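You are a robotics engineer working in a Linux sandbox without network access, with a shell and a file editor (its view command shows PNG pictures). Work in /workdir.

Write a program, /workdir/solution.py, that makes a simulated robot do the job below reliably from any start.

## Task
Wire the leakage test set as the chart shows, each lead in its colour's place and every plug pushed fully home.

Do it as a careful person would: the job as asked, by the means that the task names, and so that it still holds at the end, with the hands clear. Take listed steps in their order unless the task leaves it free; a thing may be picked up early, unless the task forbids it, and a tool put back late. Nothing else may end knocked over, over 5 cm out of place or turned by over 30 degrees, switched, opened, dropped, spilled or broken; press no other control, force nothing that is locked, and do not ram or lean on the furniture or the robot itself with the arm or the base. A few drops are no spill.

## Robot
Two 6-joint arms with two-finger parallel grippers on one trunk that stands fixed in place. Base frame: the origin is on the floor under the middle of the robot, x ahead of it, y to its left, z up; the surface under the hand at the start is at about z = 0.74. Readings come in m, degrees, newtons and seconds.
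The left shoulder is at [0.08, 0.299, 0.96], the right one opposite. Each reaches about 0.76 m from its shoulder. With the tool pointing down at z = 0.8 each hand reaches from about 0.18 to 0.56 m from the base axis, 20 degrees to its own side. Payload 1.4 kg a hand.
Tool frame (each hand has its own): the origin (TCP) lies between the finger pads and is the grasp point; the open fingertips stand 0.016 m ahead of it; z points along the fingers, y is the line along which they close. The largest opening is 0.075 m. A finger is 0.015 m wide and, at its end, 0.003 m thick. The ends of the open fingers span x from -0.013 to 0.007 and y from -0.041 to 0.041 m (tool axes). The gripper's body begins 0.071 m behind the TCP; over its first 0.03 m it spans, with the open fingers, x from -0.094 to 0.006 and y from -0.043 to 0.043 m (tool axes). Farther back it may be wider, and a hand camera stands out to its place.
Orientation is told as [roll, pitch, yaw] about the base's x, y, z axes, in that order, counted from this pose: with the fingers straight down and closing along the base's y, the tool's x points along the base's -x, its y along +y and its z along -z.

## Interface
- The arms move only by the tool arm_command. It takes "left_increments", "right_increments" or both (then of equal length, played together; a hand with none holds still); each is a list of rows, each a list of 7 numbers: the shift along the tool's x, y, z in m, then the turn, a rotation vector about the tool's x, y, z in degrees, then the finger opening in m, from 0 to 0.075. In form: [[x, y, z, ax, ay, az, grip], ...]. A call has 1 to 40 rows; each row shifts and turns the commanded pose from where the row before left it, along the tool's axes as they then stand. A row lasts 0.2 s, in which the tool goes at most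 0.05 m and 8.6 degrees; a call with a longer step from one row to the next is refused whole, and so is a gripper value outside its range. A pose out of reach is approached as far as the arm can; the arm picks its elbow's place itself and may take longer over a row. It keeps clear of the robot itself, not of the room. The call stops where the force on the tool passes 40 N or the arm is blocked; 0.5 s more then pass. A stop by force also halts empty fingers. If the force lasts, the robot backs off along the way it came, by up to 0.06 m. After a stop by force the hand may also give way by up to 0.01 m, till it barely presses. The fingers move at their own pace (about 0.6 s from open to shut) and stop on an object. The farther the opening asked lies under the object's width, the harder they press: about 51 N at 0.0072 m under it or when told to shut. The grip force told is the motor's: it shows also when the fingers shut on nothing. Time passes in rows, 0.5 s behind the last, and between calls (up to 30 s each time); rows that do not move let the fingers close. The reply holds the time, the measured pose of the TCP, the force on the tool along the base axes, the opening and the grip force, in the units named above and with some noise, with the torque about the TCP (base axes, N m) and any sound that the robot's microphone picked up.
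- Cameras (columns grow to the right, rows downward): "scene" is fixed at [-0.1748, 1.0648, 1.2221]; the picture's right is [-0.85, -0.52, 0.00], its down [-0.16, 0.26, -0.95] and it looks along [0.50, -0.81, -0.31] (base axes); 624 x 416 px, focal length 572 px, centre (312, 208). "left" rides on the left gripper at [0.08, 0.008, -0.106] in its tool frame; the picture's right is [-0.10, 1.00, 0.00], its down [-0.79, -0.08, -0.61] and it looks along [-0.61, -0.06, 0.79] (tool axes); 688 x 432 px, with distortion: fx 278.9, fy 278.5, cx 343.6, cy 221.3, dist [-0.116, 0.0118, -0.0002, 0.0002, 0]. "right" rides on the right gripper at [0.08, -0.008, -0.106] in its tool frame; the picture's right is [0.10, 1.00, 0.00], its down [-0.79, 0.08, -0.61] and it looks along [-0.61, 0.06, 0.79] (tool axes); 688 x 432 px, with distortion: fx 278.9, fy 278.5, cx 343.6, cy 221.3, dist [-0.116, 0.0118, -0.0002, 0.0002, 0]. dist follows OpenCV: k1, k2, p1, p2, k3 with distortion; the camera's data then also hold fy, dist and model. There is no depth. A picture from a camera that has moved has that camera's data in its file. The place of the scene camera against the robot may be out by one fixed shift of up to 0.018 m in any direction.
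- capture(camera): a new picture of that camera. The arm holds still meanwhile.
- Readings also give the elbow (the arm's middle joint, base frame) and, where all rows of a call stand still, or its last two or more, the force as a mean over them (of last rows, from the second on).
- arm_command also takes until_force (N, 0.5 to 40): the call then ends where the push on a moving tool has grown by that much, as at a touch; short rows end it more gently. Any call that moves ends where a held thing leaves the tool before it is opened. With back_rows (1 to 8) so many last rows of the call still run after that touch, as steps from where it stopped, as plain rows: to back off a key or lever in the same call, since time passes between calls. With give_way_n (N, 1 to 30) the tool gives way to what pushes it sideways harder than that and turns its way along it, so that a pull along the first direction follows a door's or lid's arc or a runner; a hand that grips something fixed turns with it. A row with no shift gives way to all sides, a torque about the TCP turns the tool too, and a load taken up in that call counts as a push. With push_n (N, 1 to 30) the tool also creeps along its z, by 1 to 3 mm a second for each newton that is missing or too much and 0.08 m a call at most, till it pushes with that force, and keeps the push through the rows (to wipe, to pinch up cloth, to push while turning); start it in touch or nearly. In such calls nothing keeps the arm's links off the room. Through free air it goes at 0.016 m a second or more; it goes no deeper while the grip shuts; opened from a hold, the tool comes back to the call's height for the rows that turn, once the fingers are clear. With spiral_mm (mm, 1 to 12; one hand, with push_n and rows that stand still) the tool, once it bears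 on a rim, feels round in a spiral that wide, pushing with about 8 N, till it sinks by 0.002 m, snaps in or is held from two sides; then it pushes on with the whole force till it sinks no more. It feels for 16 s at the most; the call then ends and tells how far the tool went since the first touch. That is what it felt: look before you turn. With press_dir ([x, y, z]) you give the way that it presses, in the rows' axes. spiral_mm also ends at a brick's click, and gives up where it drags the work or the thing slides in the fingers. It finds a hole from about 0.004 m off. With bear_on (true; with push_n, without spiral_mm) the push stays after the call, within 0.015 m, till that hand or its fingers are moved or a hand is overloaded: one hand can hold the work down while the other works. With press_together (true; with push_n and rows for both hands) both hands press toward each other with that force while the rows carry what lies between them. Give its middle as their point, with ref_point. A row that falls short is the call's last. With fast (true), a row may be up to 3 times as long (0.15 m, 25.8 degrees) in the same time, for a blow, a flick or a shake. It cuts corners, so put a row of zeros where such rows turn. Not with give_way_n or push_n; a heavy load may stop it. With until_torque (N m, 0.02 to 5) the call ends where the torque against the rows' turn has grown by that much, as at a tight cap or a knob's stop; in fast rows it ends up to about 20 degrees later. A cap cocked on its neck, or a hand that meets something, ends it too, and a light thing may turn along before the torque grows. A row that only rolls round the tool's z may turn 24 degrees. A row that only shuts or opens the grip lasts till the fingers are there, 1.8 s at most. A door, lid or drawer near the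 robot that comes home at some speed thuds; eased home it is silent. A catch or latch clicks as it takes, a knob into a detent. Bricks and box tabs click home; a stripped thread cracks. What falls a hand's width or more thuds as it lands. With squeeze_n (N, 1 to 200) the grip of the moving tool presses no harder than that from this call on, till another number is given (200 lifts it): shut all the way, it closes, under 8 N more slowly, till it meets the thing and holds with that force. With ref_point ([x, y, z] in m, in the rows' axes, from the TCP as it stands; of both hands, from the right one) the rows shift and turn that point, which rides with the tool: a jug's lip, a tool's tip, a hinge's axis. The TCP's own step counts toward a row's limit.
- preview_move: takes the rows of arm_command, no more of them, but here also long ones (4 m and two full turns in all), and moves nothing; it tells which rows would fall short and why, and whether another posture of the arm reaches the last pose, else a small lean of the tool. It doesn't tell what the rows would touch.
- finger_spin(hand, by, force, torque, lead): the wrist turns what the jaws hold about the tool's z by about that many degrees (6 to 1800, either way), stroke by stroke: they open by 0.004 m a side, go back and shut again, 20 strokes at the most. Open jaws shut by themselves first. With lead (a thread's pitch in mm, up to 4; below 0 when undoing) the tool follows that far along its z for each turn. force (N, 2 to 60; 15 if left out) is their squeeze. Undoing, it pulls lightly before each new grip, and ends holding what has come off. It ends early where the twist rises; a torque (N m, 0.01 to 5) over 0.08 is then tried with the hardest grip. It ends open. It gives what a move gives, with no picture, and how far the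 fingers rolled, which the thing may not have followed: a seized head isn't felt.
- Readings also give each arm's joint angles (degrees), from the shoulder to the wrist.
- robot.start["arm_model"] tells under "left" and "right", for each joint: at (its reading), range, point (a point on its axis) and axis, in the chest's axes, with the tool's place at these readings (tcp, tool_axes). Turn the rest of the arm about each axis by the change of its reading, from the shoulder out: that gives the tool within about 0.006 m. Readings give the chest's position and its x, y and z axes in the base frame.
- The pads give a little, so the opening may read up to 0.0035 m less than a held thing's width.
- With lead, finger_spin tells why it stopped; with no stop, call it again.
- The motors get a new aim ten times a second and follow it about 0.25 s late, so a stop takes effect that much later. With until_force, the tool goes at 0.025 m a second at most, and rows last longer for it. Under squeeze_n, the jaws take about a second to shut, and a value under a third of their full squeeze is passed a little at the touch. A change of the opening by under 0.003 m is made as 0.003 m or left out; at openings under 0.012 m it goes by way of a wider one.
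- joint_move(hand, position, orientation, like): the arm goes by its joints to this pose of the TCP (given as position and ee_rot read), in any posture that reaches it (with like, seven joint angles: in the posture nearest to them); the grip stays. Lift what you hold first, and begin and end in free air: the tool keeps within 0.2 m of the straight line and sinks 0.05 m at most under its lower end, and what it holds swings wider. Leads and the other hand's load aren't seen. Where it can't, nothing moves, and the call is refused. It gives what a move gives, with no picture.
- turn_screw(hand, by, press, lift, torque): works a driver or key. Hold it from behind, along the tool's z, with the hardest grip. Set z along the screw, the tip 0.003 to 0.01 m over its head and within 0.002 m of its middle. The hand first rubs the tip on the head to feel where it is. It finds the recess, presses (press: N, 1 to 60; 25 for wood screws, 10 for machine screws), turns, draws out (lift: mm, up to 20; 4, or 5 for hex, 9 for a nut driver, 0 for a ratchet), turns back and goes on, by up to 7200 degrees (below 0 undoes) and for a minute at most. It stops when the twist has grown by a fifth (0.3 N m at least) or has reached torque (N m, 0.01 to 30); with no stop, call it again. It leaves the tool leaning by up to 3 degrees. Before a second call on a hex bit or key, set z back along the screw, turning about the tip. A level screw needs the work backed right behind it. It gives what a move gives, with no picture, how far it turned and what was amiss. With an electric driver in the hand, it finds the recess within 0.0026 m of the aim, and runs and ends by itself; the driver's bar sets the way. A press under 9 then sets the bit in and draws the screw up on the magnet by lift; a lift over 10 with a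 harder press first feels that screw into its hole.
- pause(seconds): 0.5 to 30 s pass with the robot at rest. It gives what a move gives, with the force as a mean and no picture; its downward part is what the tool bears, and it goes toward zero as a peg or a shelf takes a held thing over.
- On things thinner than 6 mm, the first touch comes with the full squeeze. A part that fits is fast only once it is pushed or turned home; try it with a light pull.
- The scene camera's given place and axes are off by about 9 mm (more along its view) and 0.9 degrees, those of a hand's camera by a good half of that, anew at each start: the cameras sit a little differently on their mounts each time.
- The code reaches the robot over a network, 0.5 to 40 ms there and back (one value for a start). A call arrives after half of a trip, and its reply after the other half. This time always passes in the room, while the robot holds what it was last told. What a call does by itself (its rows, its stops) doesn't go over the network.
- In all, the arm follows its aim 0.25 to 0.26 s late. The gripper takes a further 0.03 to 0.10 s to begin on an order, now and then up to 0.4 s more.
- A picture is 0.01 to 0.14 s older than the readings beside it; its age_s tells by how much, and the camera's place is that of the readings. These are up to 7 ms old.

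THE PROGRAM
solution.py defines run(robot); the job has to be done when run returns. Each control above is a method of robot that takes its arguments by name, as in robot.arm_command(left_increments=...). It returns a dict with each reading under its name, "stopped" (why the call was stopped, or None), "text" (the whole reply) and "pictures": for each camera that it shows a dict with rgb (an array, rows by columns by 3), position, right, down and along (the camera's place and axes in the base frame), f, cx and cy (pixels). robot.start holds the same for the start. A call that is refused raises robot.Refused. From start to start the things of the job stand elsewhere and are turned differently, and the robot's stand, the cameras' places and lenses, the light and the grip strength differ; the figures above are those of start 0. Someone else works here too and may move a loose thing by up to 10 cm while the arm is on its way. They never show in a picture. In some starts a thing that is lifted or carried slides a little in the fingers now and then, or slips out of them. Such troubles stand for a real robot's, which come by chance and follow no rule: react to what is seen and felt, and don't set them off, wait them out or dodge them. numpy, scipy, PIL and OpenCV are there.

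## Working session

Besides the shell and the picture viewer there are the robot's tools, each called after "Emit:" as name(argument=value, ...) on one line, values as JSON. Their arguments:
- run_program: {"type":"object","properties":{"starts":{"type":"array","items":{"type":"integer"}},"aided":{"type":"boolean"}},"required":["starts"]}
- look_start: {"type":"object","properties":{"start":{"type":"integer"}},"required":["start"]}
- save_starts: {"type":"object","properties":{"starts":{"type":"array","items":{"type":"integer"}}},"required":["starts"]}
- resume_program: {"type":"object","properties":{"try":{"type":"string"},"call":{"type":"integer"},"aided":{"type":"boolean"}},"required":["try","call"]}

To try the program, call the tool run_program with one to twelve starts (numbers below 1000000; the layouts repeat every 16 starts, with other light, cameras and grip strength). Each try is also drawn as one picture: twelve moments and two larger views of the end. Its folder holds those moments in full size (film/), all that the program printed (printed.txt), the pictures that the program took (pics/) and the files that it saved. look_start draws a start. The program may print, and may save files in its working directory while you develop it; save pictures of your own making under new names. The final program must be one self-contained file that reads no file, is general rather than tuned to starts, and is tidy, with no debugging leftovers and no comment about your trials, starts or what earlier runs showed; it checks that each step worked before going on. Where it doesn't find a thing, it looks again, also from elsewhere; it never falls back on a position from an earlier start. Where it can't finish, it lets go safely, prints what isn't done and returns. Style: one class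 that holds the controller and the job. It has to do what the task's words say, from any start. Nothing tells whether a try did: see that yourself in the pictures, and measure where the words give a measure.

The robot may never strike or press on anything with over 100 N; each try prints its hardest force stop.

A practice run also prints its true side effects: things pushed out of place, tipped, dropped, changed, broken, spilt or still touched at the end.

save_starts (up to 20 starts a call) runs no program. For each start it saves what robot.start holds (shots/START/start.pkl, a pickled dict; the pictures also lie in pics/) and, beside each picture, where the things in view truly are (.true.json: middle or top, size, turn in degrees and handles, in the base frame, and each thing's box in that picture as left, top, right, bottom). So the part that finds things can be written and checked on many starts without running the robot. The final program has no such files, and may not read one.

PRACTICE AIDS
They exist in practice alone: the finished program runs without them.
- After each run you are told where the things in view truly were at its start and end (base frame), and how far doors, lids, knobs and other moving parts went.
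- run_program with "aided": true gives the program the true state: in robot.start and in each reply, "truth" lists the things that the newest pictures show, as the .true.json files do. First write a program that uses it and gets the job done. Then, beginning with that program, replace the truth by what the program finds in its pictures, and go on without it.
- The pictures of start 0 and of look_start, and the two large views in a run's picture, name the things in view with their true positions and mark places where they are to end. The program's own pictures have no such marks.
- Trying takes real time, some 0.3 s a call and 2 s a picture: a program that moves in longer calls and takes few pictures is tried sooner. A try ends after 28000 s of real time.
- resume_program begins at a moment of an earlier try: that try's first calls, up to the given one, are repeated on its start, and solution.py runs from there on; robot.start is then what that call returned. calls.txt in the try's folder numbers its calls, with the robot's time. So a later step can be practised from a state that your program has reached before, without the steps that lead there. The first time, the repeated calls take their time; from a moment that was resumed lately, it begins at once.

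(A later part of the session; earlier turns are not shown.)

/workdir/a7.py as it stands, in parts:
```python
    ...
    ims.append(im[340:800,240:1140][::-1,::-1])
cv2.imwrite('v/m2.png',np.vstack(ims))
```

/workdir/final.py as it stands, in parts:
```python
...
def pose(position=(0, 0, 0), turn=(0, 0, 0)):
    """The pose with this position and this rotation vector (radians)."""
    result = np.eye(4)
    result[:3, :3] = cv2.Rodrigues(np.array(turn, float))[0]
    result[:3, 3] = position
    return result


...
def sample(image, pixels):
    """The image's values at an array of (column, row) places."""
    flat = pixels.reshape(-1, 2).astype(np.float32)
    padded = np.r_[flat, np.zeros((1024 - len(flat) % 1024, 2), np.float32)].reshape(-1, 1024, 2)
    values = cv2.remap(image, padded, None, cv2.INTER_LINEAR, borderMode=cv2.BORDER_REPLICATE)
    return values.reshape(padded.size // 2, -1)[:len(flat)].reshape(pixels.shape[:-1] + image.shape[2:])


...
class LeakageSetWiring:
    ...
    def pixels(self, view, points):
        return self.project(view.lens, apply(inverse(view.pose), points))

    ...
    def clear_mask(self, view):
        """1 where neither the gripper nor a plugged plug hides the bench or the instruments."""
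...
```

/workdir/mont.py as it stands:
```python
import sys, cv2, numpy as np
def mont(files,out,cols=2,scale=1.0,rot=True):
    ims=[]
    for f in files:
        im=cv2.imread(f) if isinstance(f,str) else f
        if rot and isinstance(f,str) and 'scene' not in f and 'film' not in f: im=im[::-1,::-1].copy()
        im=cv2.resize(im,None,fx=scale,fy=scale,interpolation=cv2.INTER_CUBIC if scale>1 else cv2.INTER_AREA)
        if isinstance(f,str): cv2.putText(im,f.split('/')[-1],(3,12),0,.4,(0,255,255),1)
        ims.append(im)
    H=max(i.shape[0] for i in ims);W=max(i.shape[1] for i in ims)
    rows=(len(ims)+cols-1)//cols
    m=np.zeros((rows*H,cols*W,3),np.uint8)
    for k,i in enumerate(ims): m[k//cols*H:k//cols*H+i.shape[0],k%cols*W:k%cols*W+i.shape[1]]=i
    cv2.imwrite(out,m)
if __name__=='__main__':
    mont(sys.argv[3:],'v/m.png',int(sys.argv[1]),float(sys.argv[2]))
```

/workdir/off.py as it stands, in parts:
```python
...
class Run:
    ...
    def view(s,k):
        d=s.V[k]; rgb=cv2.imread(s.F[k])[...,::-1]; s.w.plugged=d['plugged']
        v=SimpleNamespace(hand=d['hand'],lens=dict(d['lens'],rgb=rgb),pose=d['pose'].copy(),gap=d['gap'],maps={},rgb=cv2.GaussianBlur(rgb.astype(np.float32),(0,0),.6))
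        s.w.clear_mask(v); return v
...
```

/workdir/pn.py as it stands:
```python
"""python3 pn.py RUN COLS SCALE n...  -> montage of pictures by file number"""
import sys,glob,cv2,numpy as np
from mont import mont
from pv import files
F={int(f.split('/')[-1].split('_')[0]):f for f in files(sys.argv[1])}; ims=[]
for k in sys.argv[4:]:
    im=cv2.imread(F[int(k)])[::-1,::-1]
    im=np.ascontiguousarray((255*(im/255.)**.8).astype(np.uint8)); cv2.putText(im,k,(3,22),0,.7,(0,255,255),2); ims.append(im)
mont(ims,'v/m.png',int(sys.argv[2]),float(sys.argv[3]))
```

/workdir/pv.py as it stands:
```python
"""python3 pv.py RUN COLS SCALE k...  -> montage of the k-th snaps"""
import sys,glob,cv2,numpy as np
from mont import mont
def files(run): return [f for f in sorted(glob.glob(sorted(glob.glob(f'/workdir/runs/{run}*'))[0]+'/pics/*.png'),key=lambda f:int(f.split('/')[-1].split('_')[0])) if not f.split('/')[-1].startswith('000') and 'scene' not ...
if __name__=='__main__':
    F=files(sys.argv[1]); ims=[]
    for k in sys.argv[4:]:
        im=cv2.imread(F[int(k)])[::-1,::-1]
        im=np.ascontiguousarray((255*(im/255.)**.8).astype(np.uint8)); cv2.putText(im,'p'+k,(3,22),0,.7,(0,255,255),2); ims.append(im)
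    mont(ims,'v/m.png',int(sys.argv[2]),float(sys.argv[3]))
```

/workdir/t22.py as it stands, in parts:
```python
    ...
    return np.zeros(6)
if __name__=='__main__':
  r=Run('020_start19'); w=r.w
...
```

View /workdir/v/m.png

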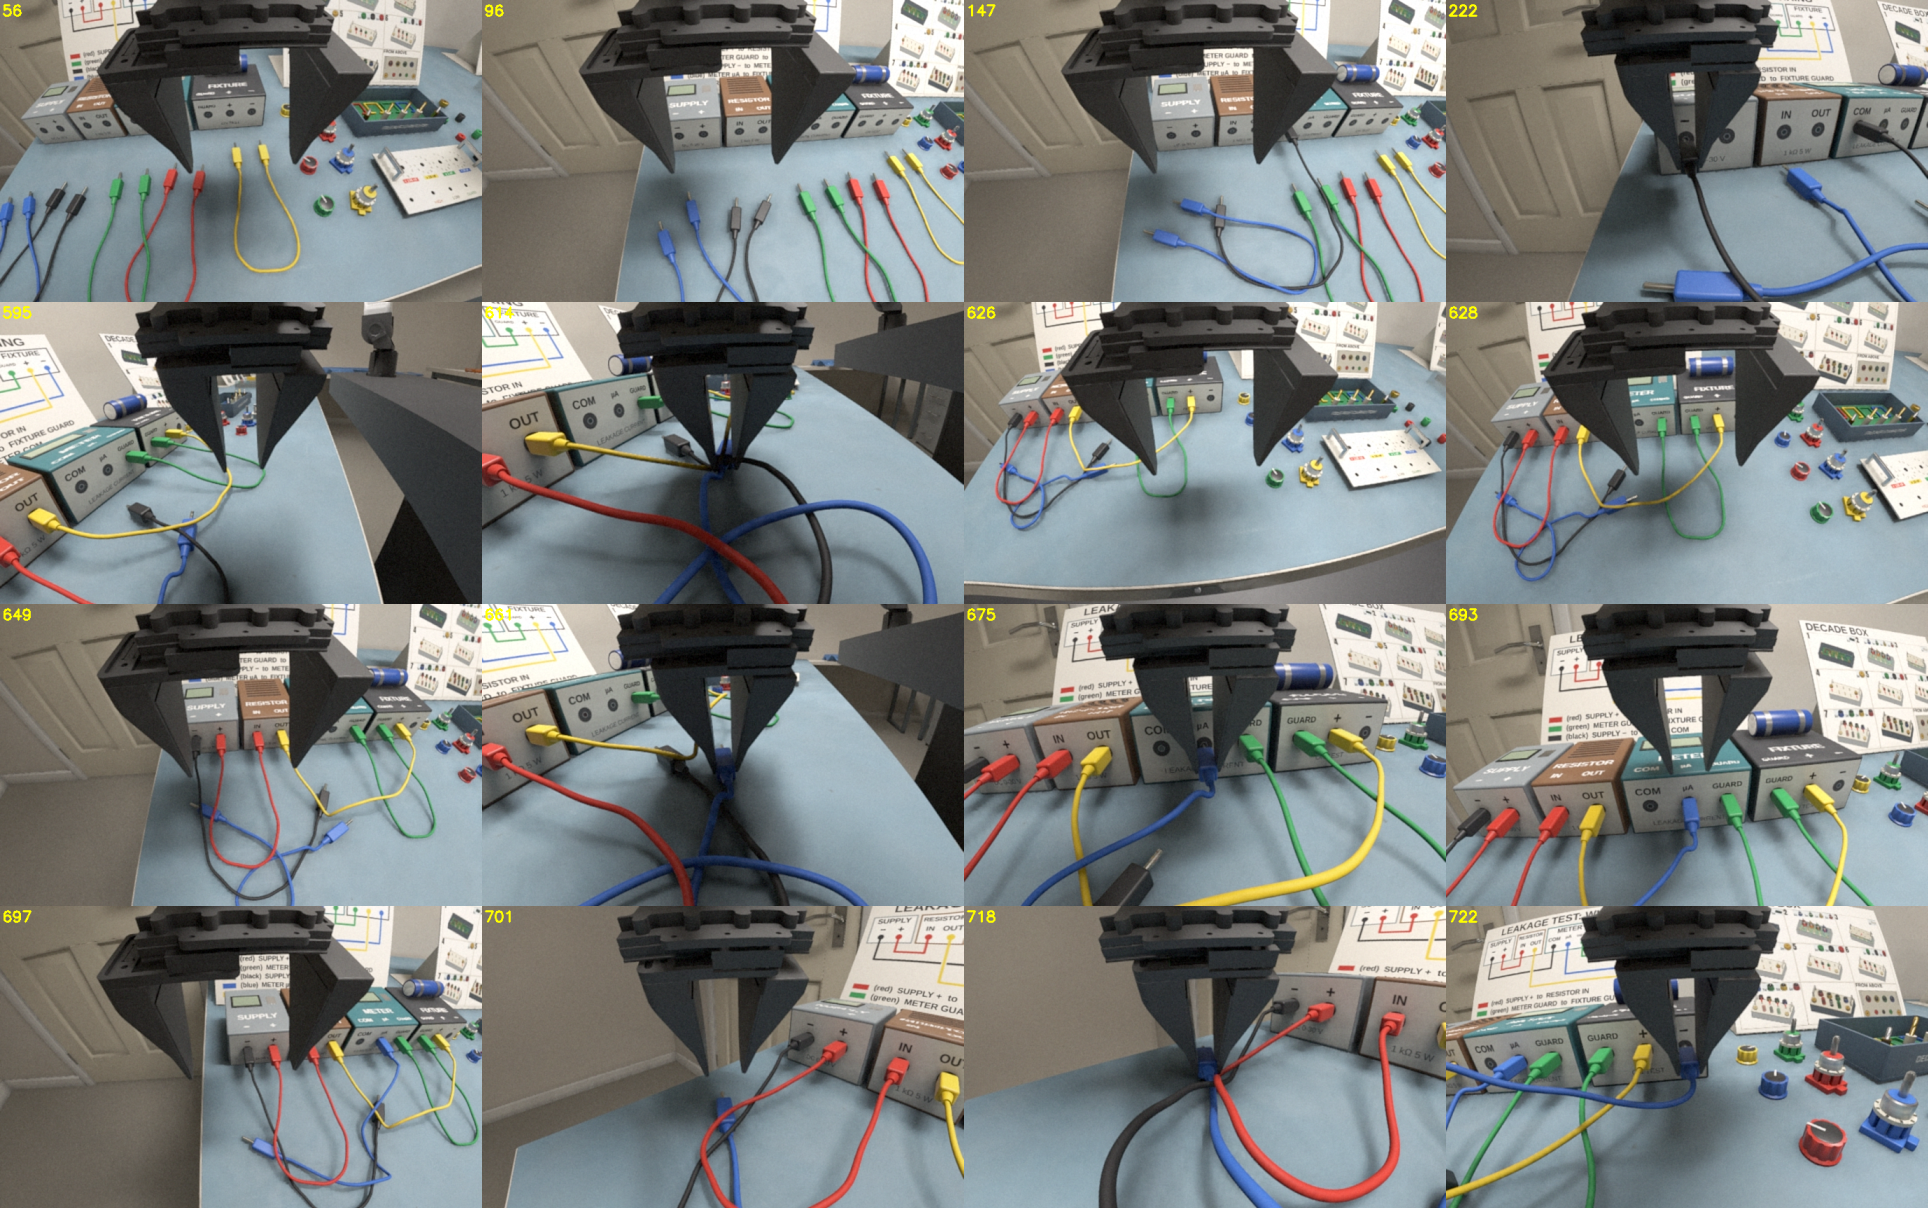

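```bash
cd /workdir; python3 pn.py 023_start103 4 0.7 63 91 122 143 172 197 204 238 242 267 309 346 390 447 484 486
```

```text
(no output)
```

View /workdir/v/m.png

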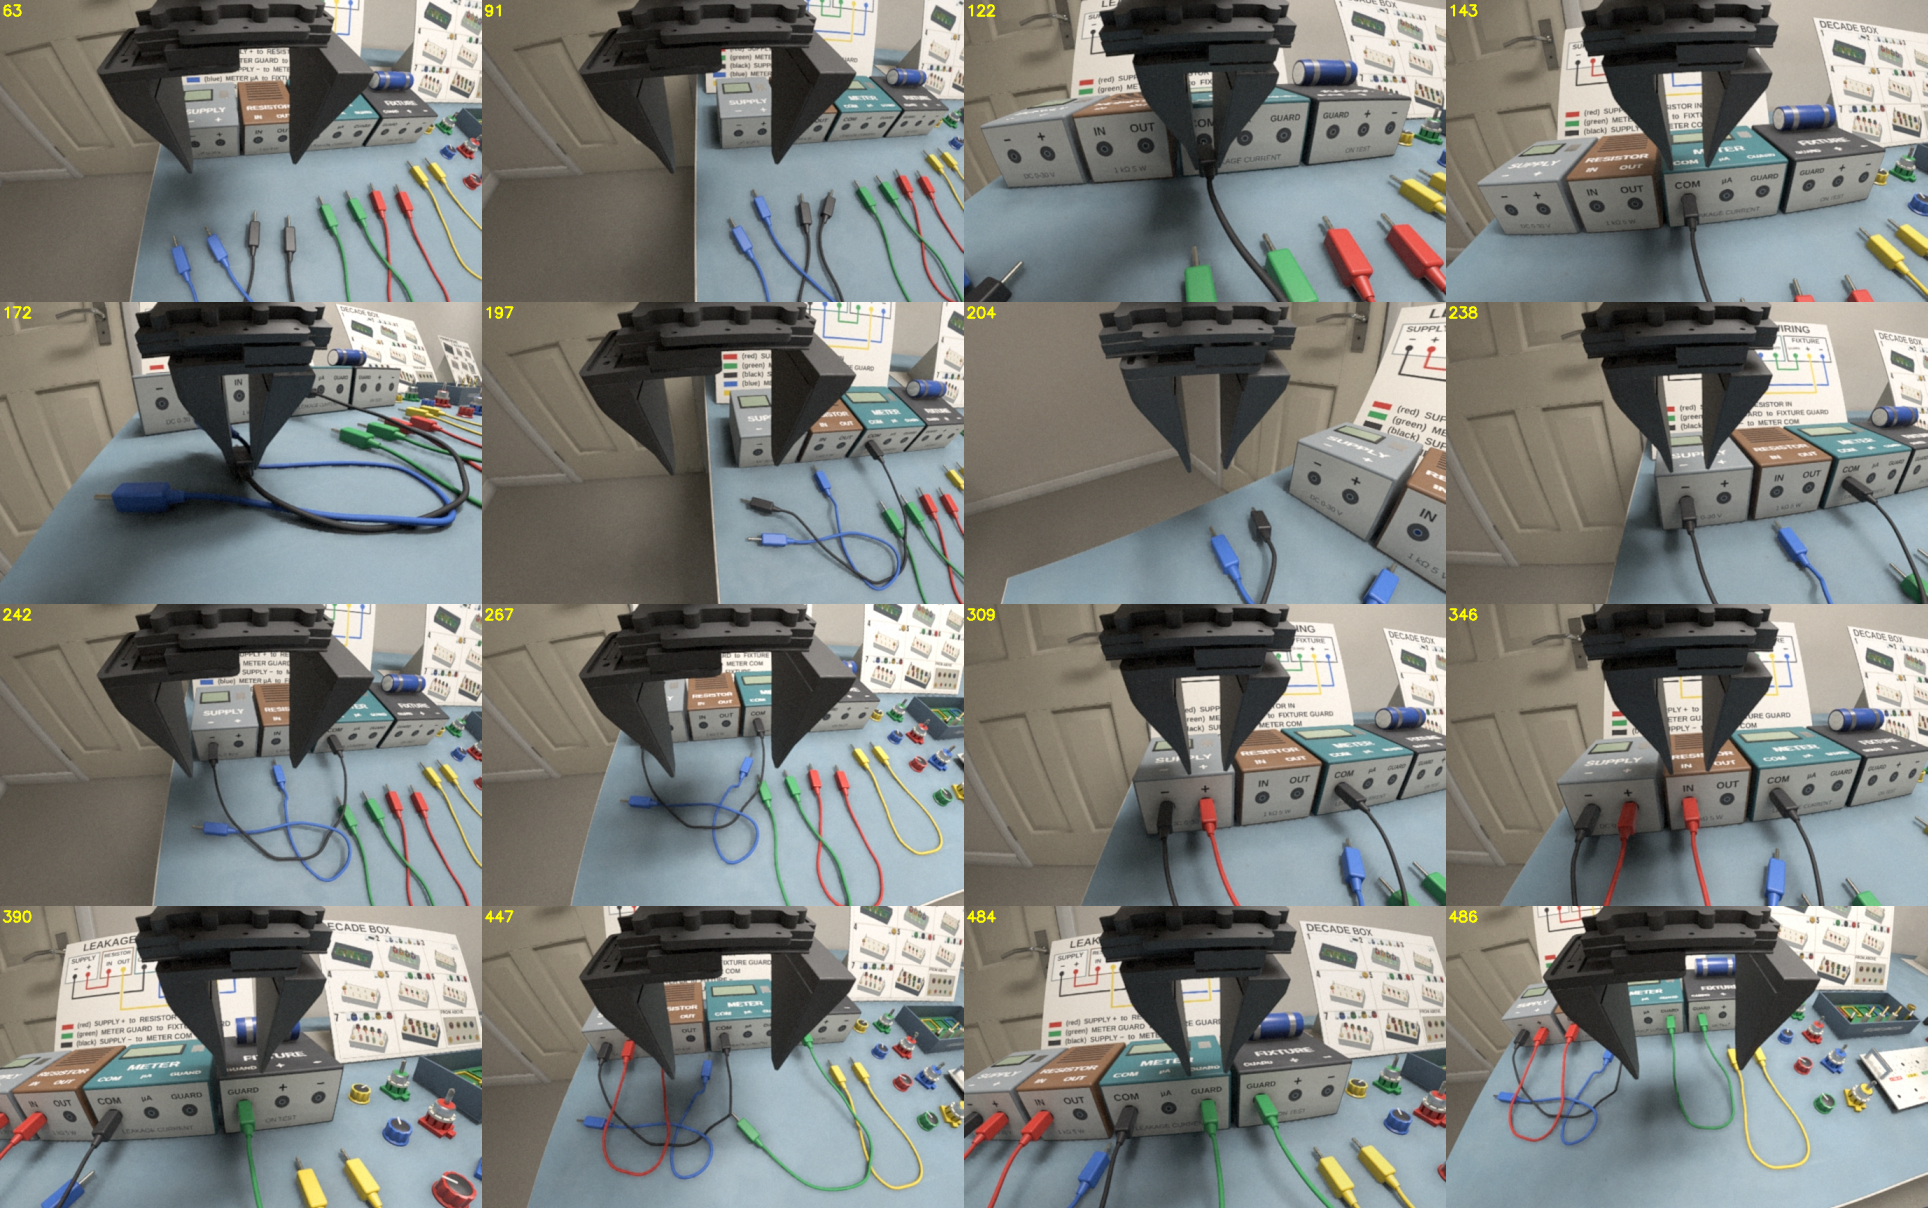

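```bash
cd /workdir; python3 pn.py 023_start103 4 0.7 490 494 496 504 512 519 530 534 549 552 558 566 571 588 591 593; sed -n 488,596p runs/023_start103/calls.txt | awk '{printf "%s:%s ",$1,$2}'
```

```text
488:790.9 489:792.4 490:794.0 491:795.3 492:796.9 493:798.4 494:799.8 495:801.1 496:803.6 497:804.8 498:805.9 499:807.5 500:808.9 501:808.9 502:811.7 503:814.5 504:814.5 505:816.3 506:816.4 507:822.6 508:822.6 509:824.2 510:824.2 511:825.6 512:827.2 513:828.1 514:829.3 515:830.8 516:831.8 517:832.9 518:833.0 519:835.6 520:835.6 521:845.1 522:845.2 523:846.5 524:847.5 525:848.4 526:848.4 527:849.9 528:851.4 529:853.0 530:854.5 531:855.8 532:857.2 533:858.7 534:861.1 535:862.2 536:863.4 537:864.9 538:866.3 539:866.3 540:869.7 541:872.7 542:872.7 543:874.5 544:874.6 545:880.9 546:881.0 547:882.4 548:882.4 549:883.9 550:885.6 551:886.6 552:888.1 553:889.3 554:890.8 555:891.8 556:892.7 557:893.6 558:894.6 559:895.5 560:896.5 561:897.4 562:898.4 563:899.5 564:899.6 565:902.2 566:902.2 567:904.3 568:905.5 569:906.6 570:908.2 571:911.5 572:911.6 573:913.4 574:913.4 575:919.2 576:919.3 577:921.1 578:921.1 579:924.9 580:924.9 581:926.3 582:926.3 583:927.8 584:929.5 585:931.1 586:932.2 587:933.8 588:934.7 589:935.9 590:937.4 591:940.5 592:941.8 593:943.0 594:944.5 595:947.5 596:947.5 
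```

View /workdir/v/m.png

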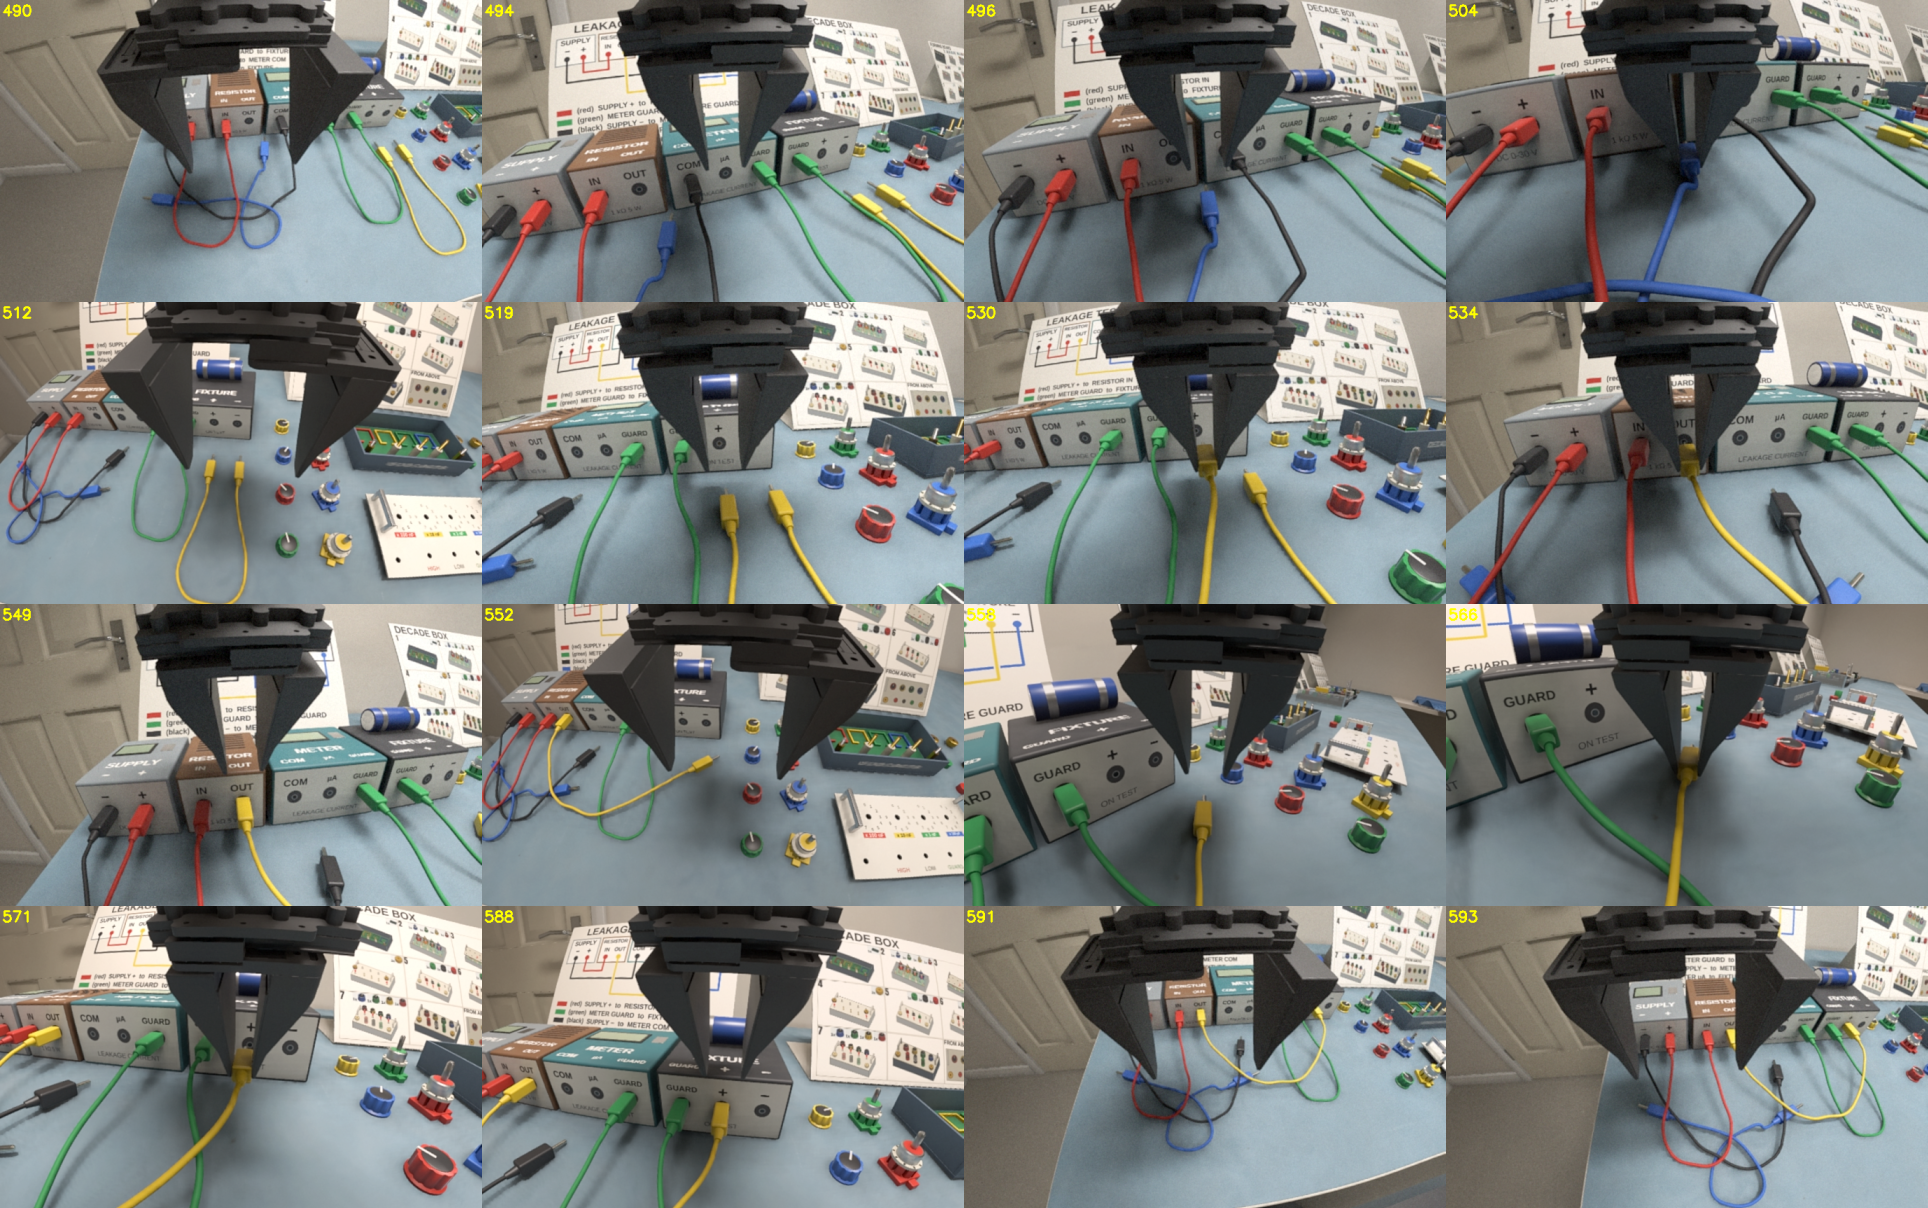

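```bash
cd /workdir; python3 pn.py 023_start103 3 0.9 51 61 73 81 88 94 108 113 145
```

```text
(no output)
```

View /workdir/v/m.png

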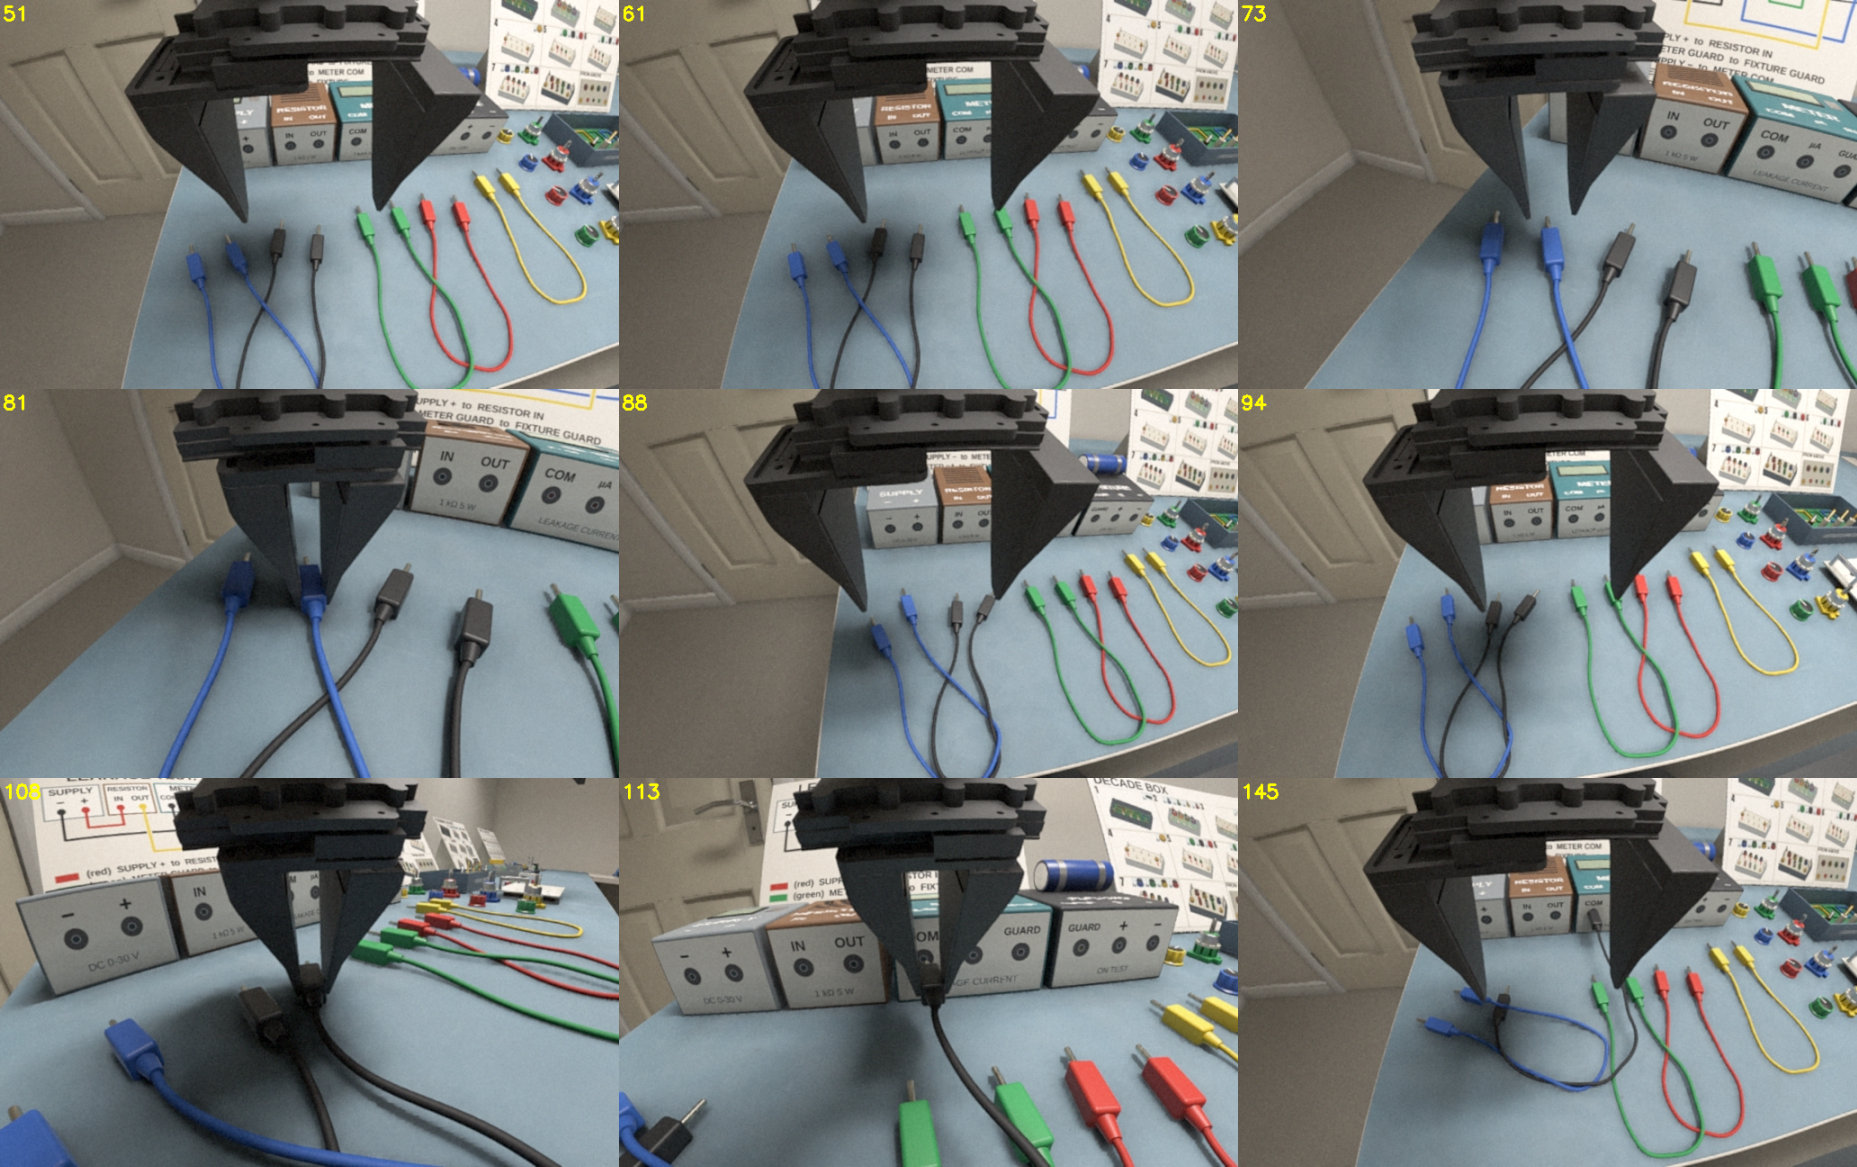

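```bash
cd /workdir; cat top.py; ls -d runs/01[5-9]* runs/02* | sed 's/runs\///' | tr '\n' ' '; du -sh runs; df -h . | tail -1
```

```text
"""top-down rectified views: python3 top.py RUN:k,k ..."""
from off import *
ims=[]
for a in sys.argv[1:]:
    run,ks=a.split(':'); r=Run(run)
    for k in map(int,ks.split(',')):
        v=r.view(k); g=np.stack(np.meshgrid(np.arange(.02,-.42,-.001),np.arange(.3,-.32,-.001),[.005]),-1)[:,:,0].transpose(1,0,2)
        im=np.ascontiguousarray((255*(sample(v.rgb,r.w.pixels(v,g))/255.)**.8).astype(np.uint8)[...,::-1])
        for y in range(-3,4): cv2.line(im,(300-y*100,0),(300-y*100,8),(0,255,255))
        for x in range(5): cv2.line(im,(0,20+x*100),(8,20+x*100),(0,255,255))
        cv2.putText(im,run[-7:]+' p%d'%k,(12,430),0,.5,(0,255,255),1); ims.append(im)
mont(ims,'v/m.png',3,.85)
015_start1 015_start17 015_start21 015_start23 015_start24 015_start5 015_start7 015_start8 016_start1 017_start0 017_start15 017_start18 018_start10 018_start16 018_start31 018_start34 018_start4 018_start9 019_start1 020_start11 020_start12 020_start14 020_start19 020_start26 020_start32 021_start22 021_start28 021_start29 021_start30 021_start35 021_start46 022_start35 023_start100 023_start101 023_start102 023_start103 023_start110 023_start115 3.2G	runs
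/dev/vda        252G  4.8G   77G   6% /
```

```bash
cd /workdir; export OMP_NUM_THREADS=1; cat > t27.py <<'E'
from off import *
RUNS={0:'020_start32',1:'019_start1',2:'018_start34',3:'021_start35',4:'018_start4',5:'015_start21',6:'021_start22',7:'015_start23',8:'015_start24',9:'018_start9',10:'020_start26',11:'020_start11',12:'021_start28',13:'021_start29',14:'021_start30',15:'018_start31'}
if __name__=='__main__':
  ims=[]
  for lay,run in RUNS.items():
    r=Run(run); ks=[k for k,V in enumerate(r.V[:30]) if V['gap']>.07 and abs((V['pose']@V['tips'])[2,3]-.15)<.012 and abs((V['pose']@V['tips'])[0,3]+.2)<.02][:2]
    g=np.stack(np.meshgrid(np.arange(-.03,-.38,-.001),np.arange(.32,-.3,-.001),[.005]),-1)[:,:,0].transpose(1,0,2)
    tot=0;wt=1e-9
    best=np.full(g.shape[:2],-1.);im=np.zeros(g.shape)
    for k in ks:
        v=r.view(k); px=r.w.pixels(v,g); q=sample(r.w.clear_mask(v),px)/(1e-3+np.linalg.norm(g-v.pose[:3,3],axis=2))
        c=sample(v.rgb,px); c=c/np.median(c[q>0])*130; im[q>best]=c[q>best]; best=np.maximum(q,best)
    im=np.ascontiguousarray(np.clip(im,0,255).astype(np.uint8)[...,::-1]); cv2.putText(im,'L%d %s'%(lay,ks),(5,20),0,.6,(0,255,255),2); ims.append(im)
  mont(ims[:9],'v/m.png',3,1); mont(ims[9:],'v/m2.png',3,1)
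E
python3 t27.py
```

```text
Traceback (most recent call last):
  File "/workdir/t27.py", line 6, in <module>
    r=Run(run); ks=[k for k,V in enumerate(r.V[:30]) if V['gap']>.07 and abs((V['pose']@V['tips'])[2,3]-.15)<.012 and abs((V['pose']@V['tips'])[0,3]+.2)<.02][:2]
  File "/workdir/off.py", line 9, in __init__
    s.dir=sorted(glob.glob(f'/workdir/runs/{run}*'))[0]; s.V=pickle.load(open(s.dir+'/views.pkl','rb')); s.F=files(run)[-len(s.V):]
                                                                         ~~~~^^^^^^^^^^^^^^^^^^^^^^^^^
FileNotFoundError: [Errno 2] No such file or directory: '/workdir/runs/019_start1/views.pkl'
```

View /workdir/v/m.png

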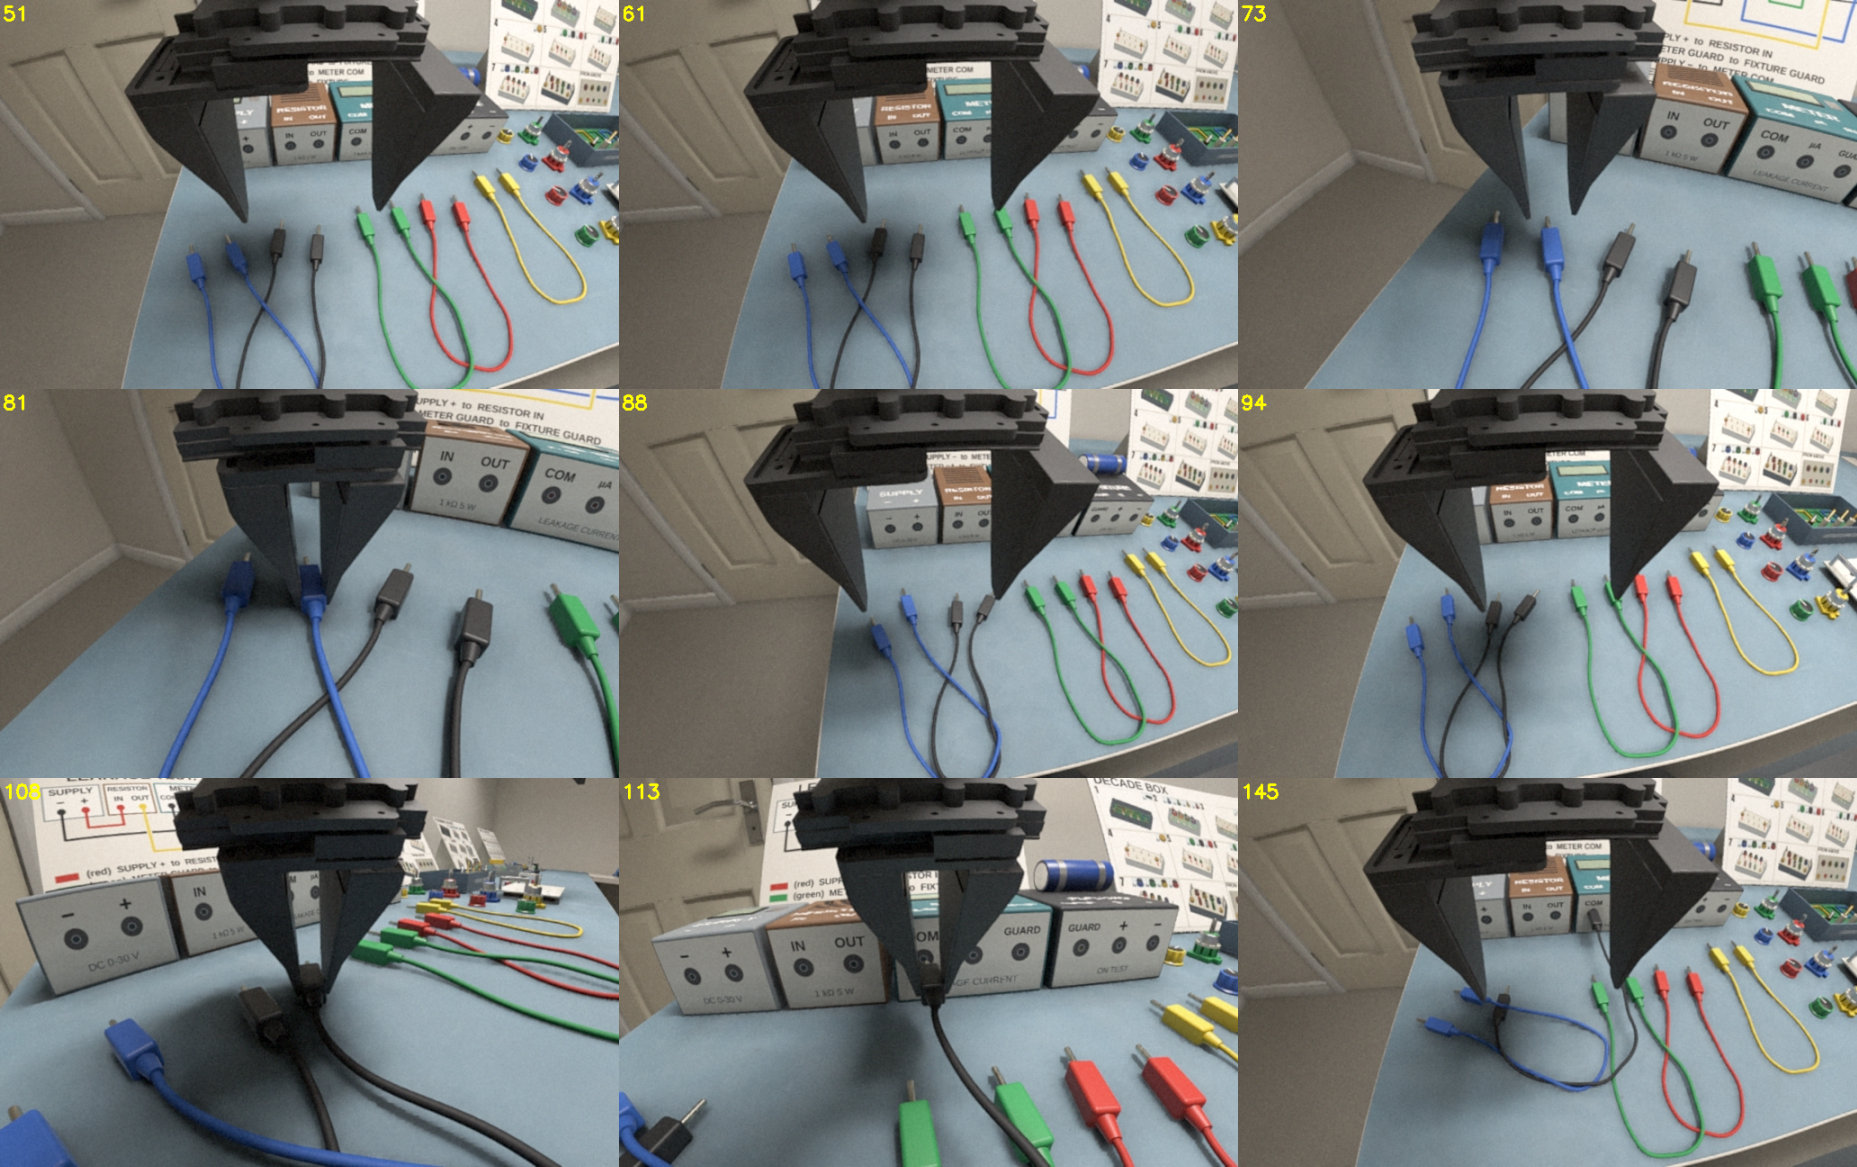

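View /workdir/v/m2.png

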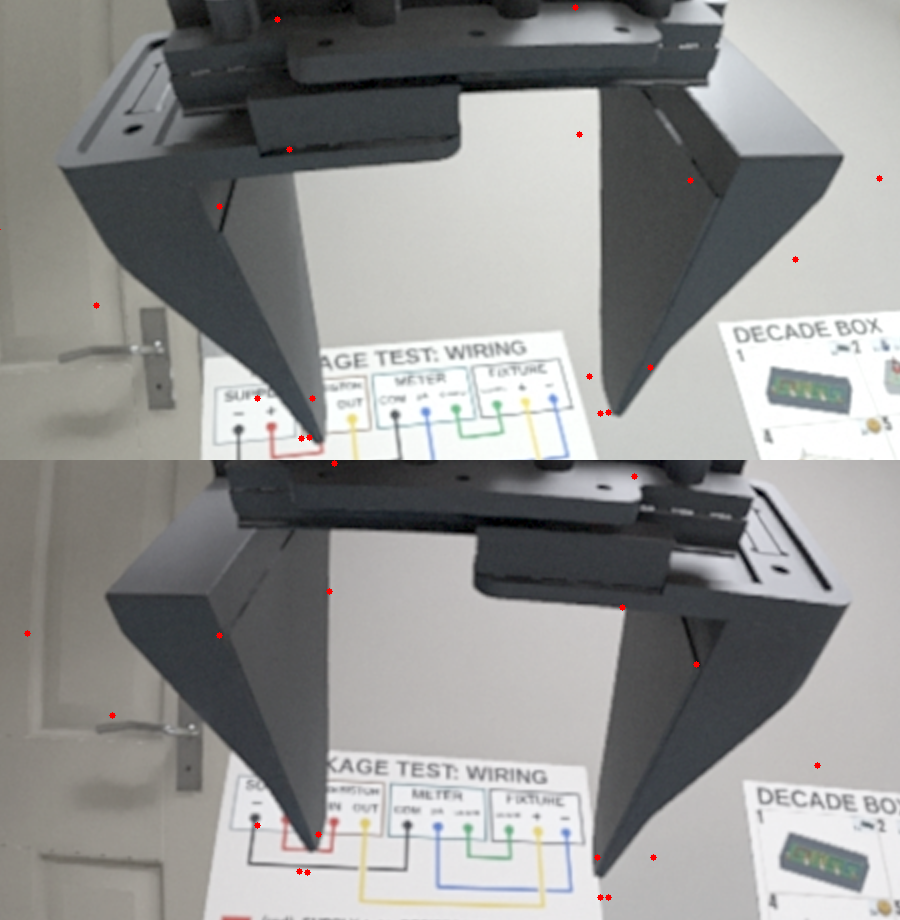

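```bash
cd /workdir; export OMP_NUM_THREADS=1; sed -i "s/019_start1'/015_start17'/" t27.py; python3 t27.py && echo ok
```

```text
ok
```

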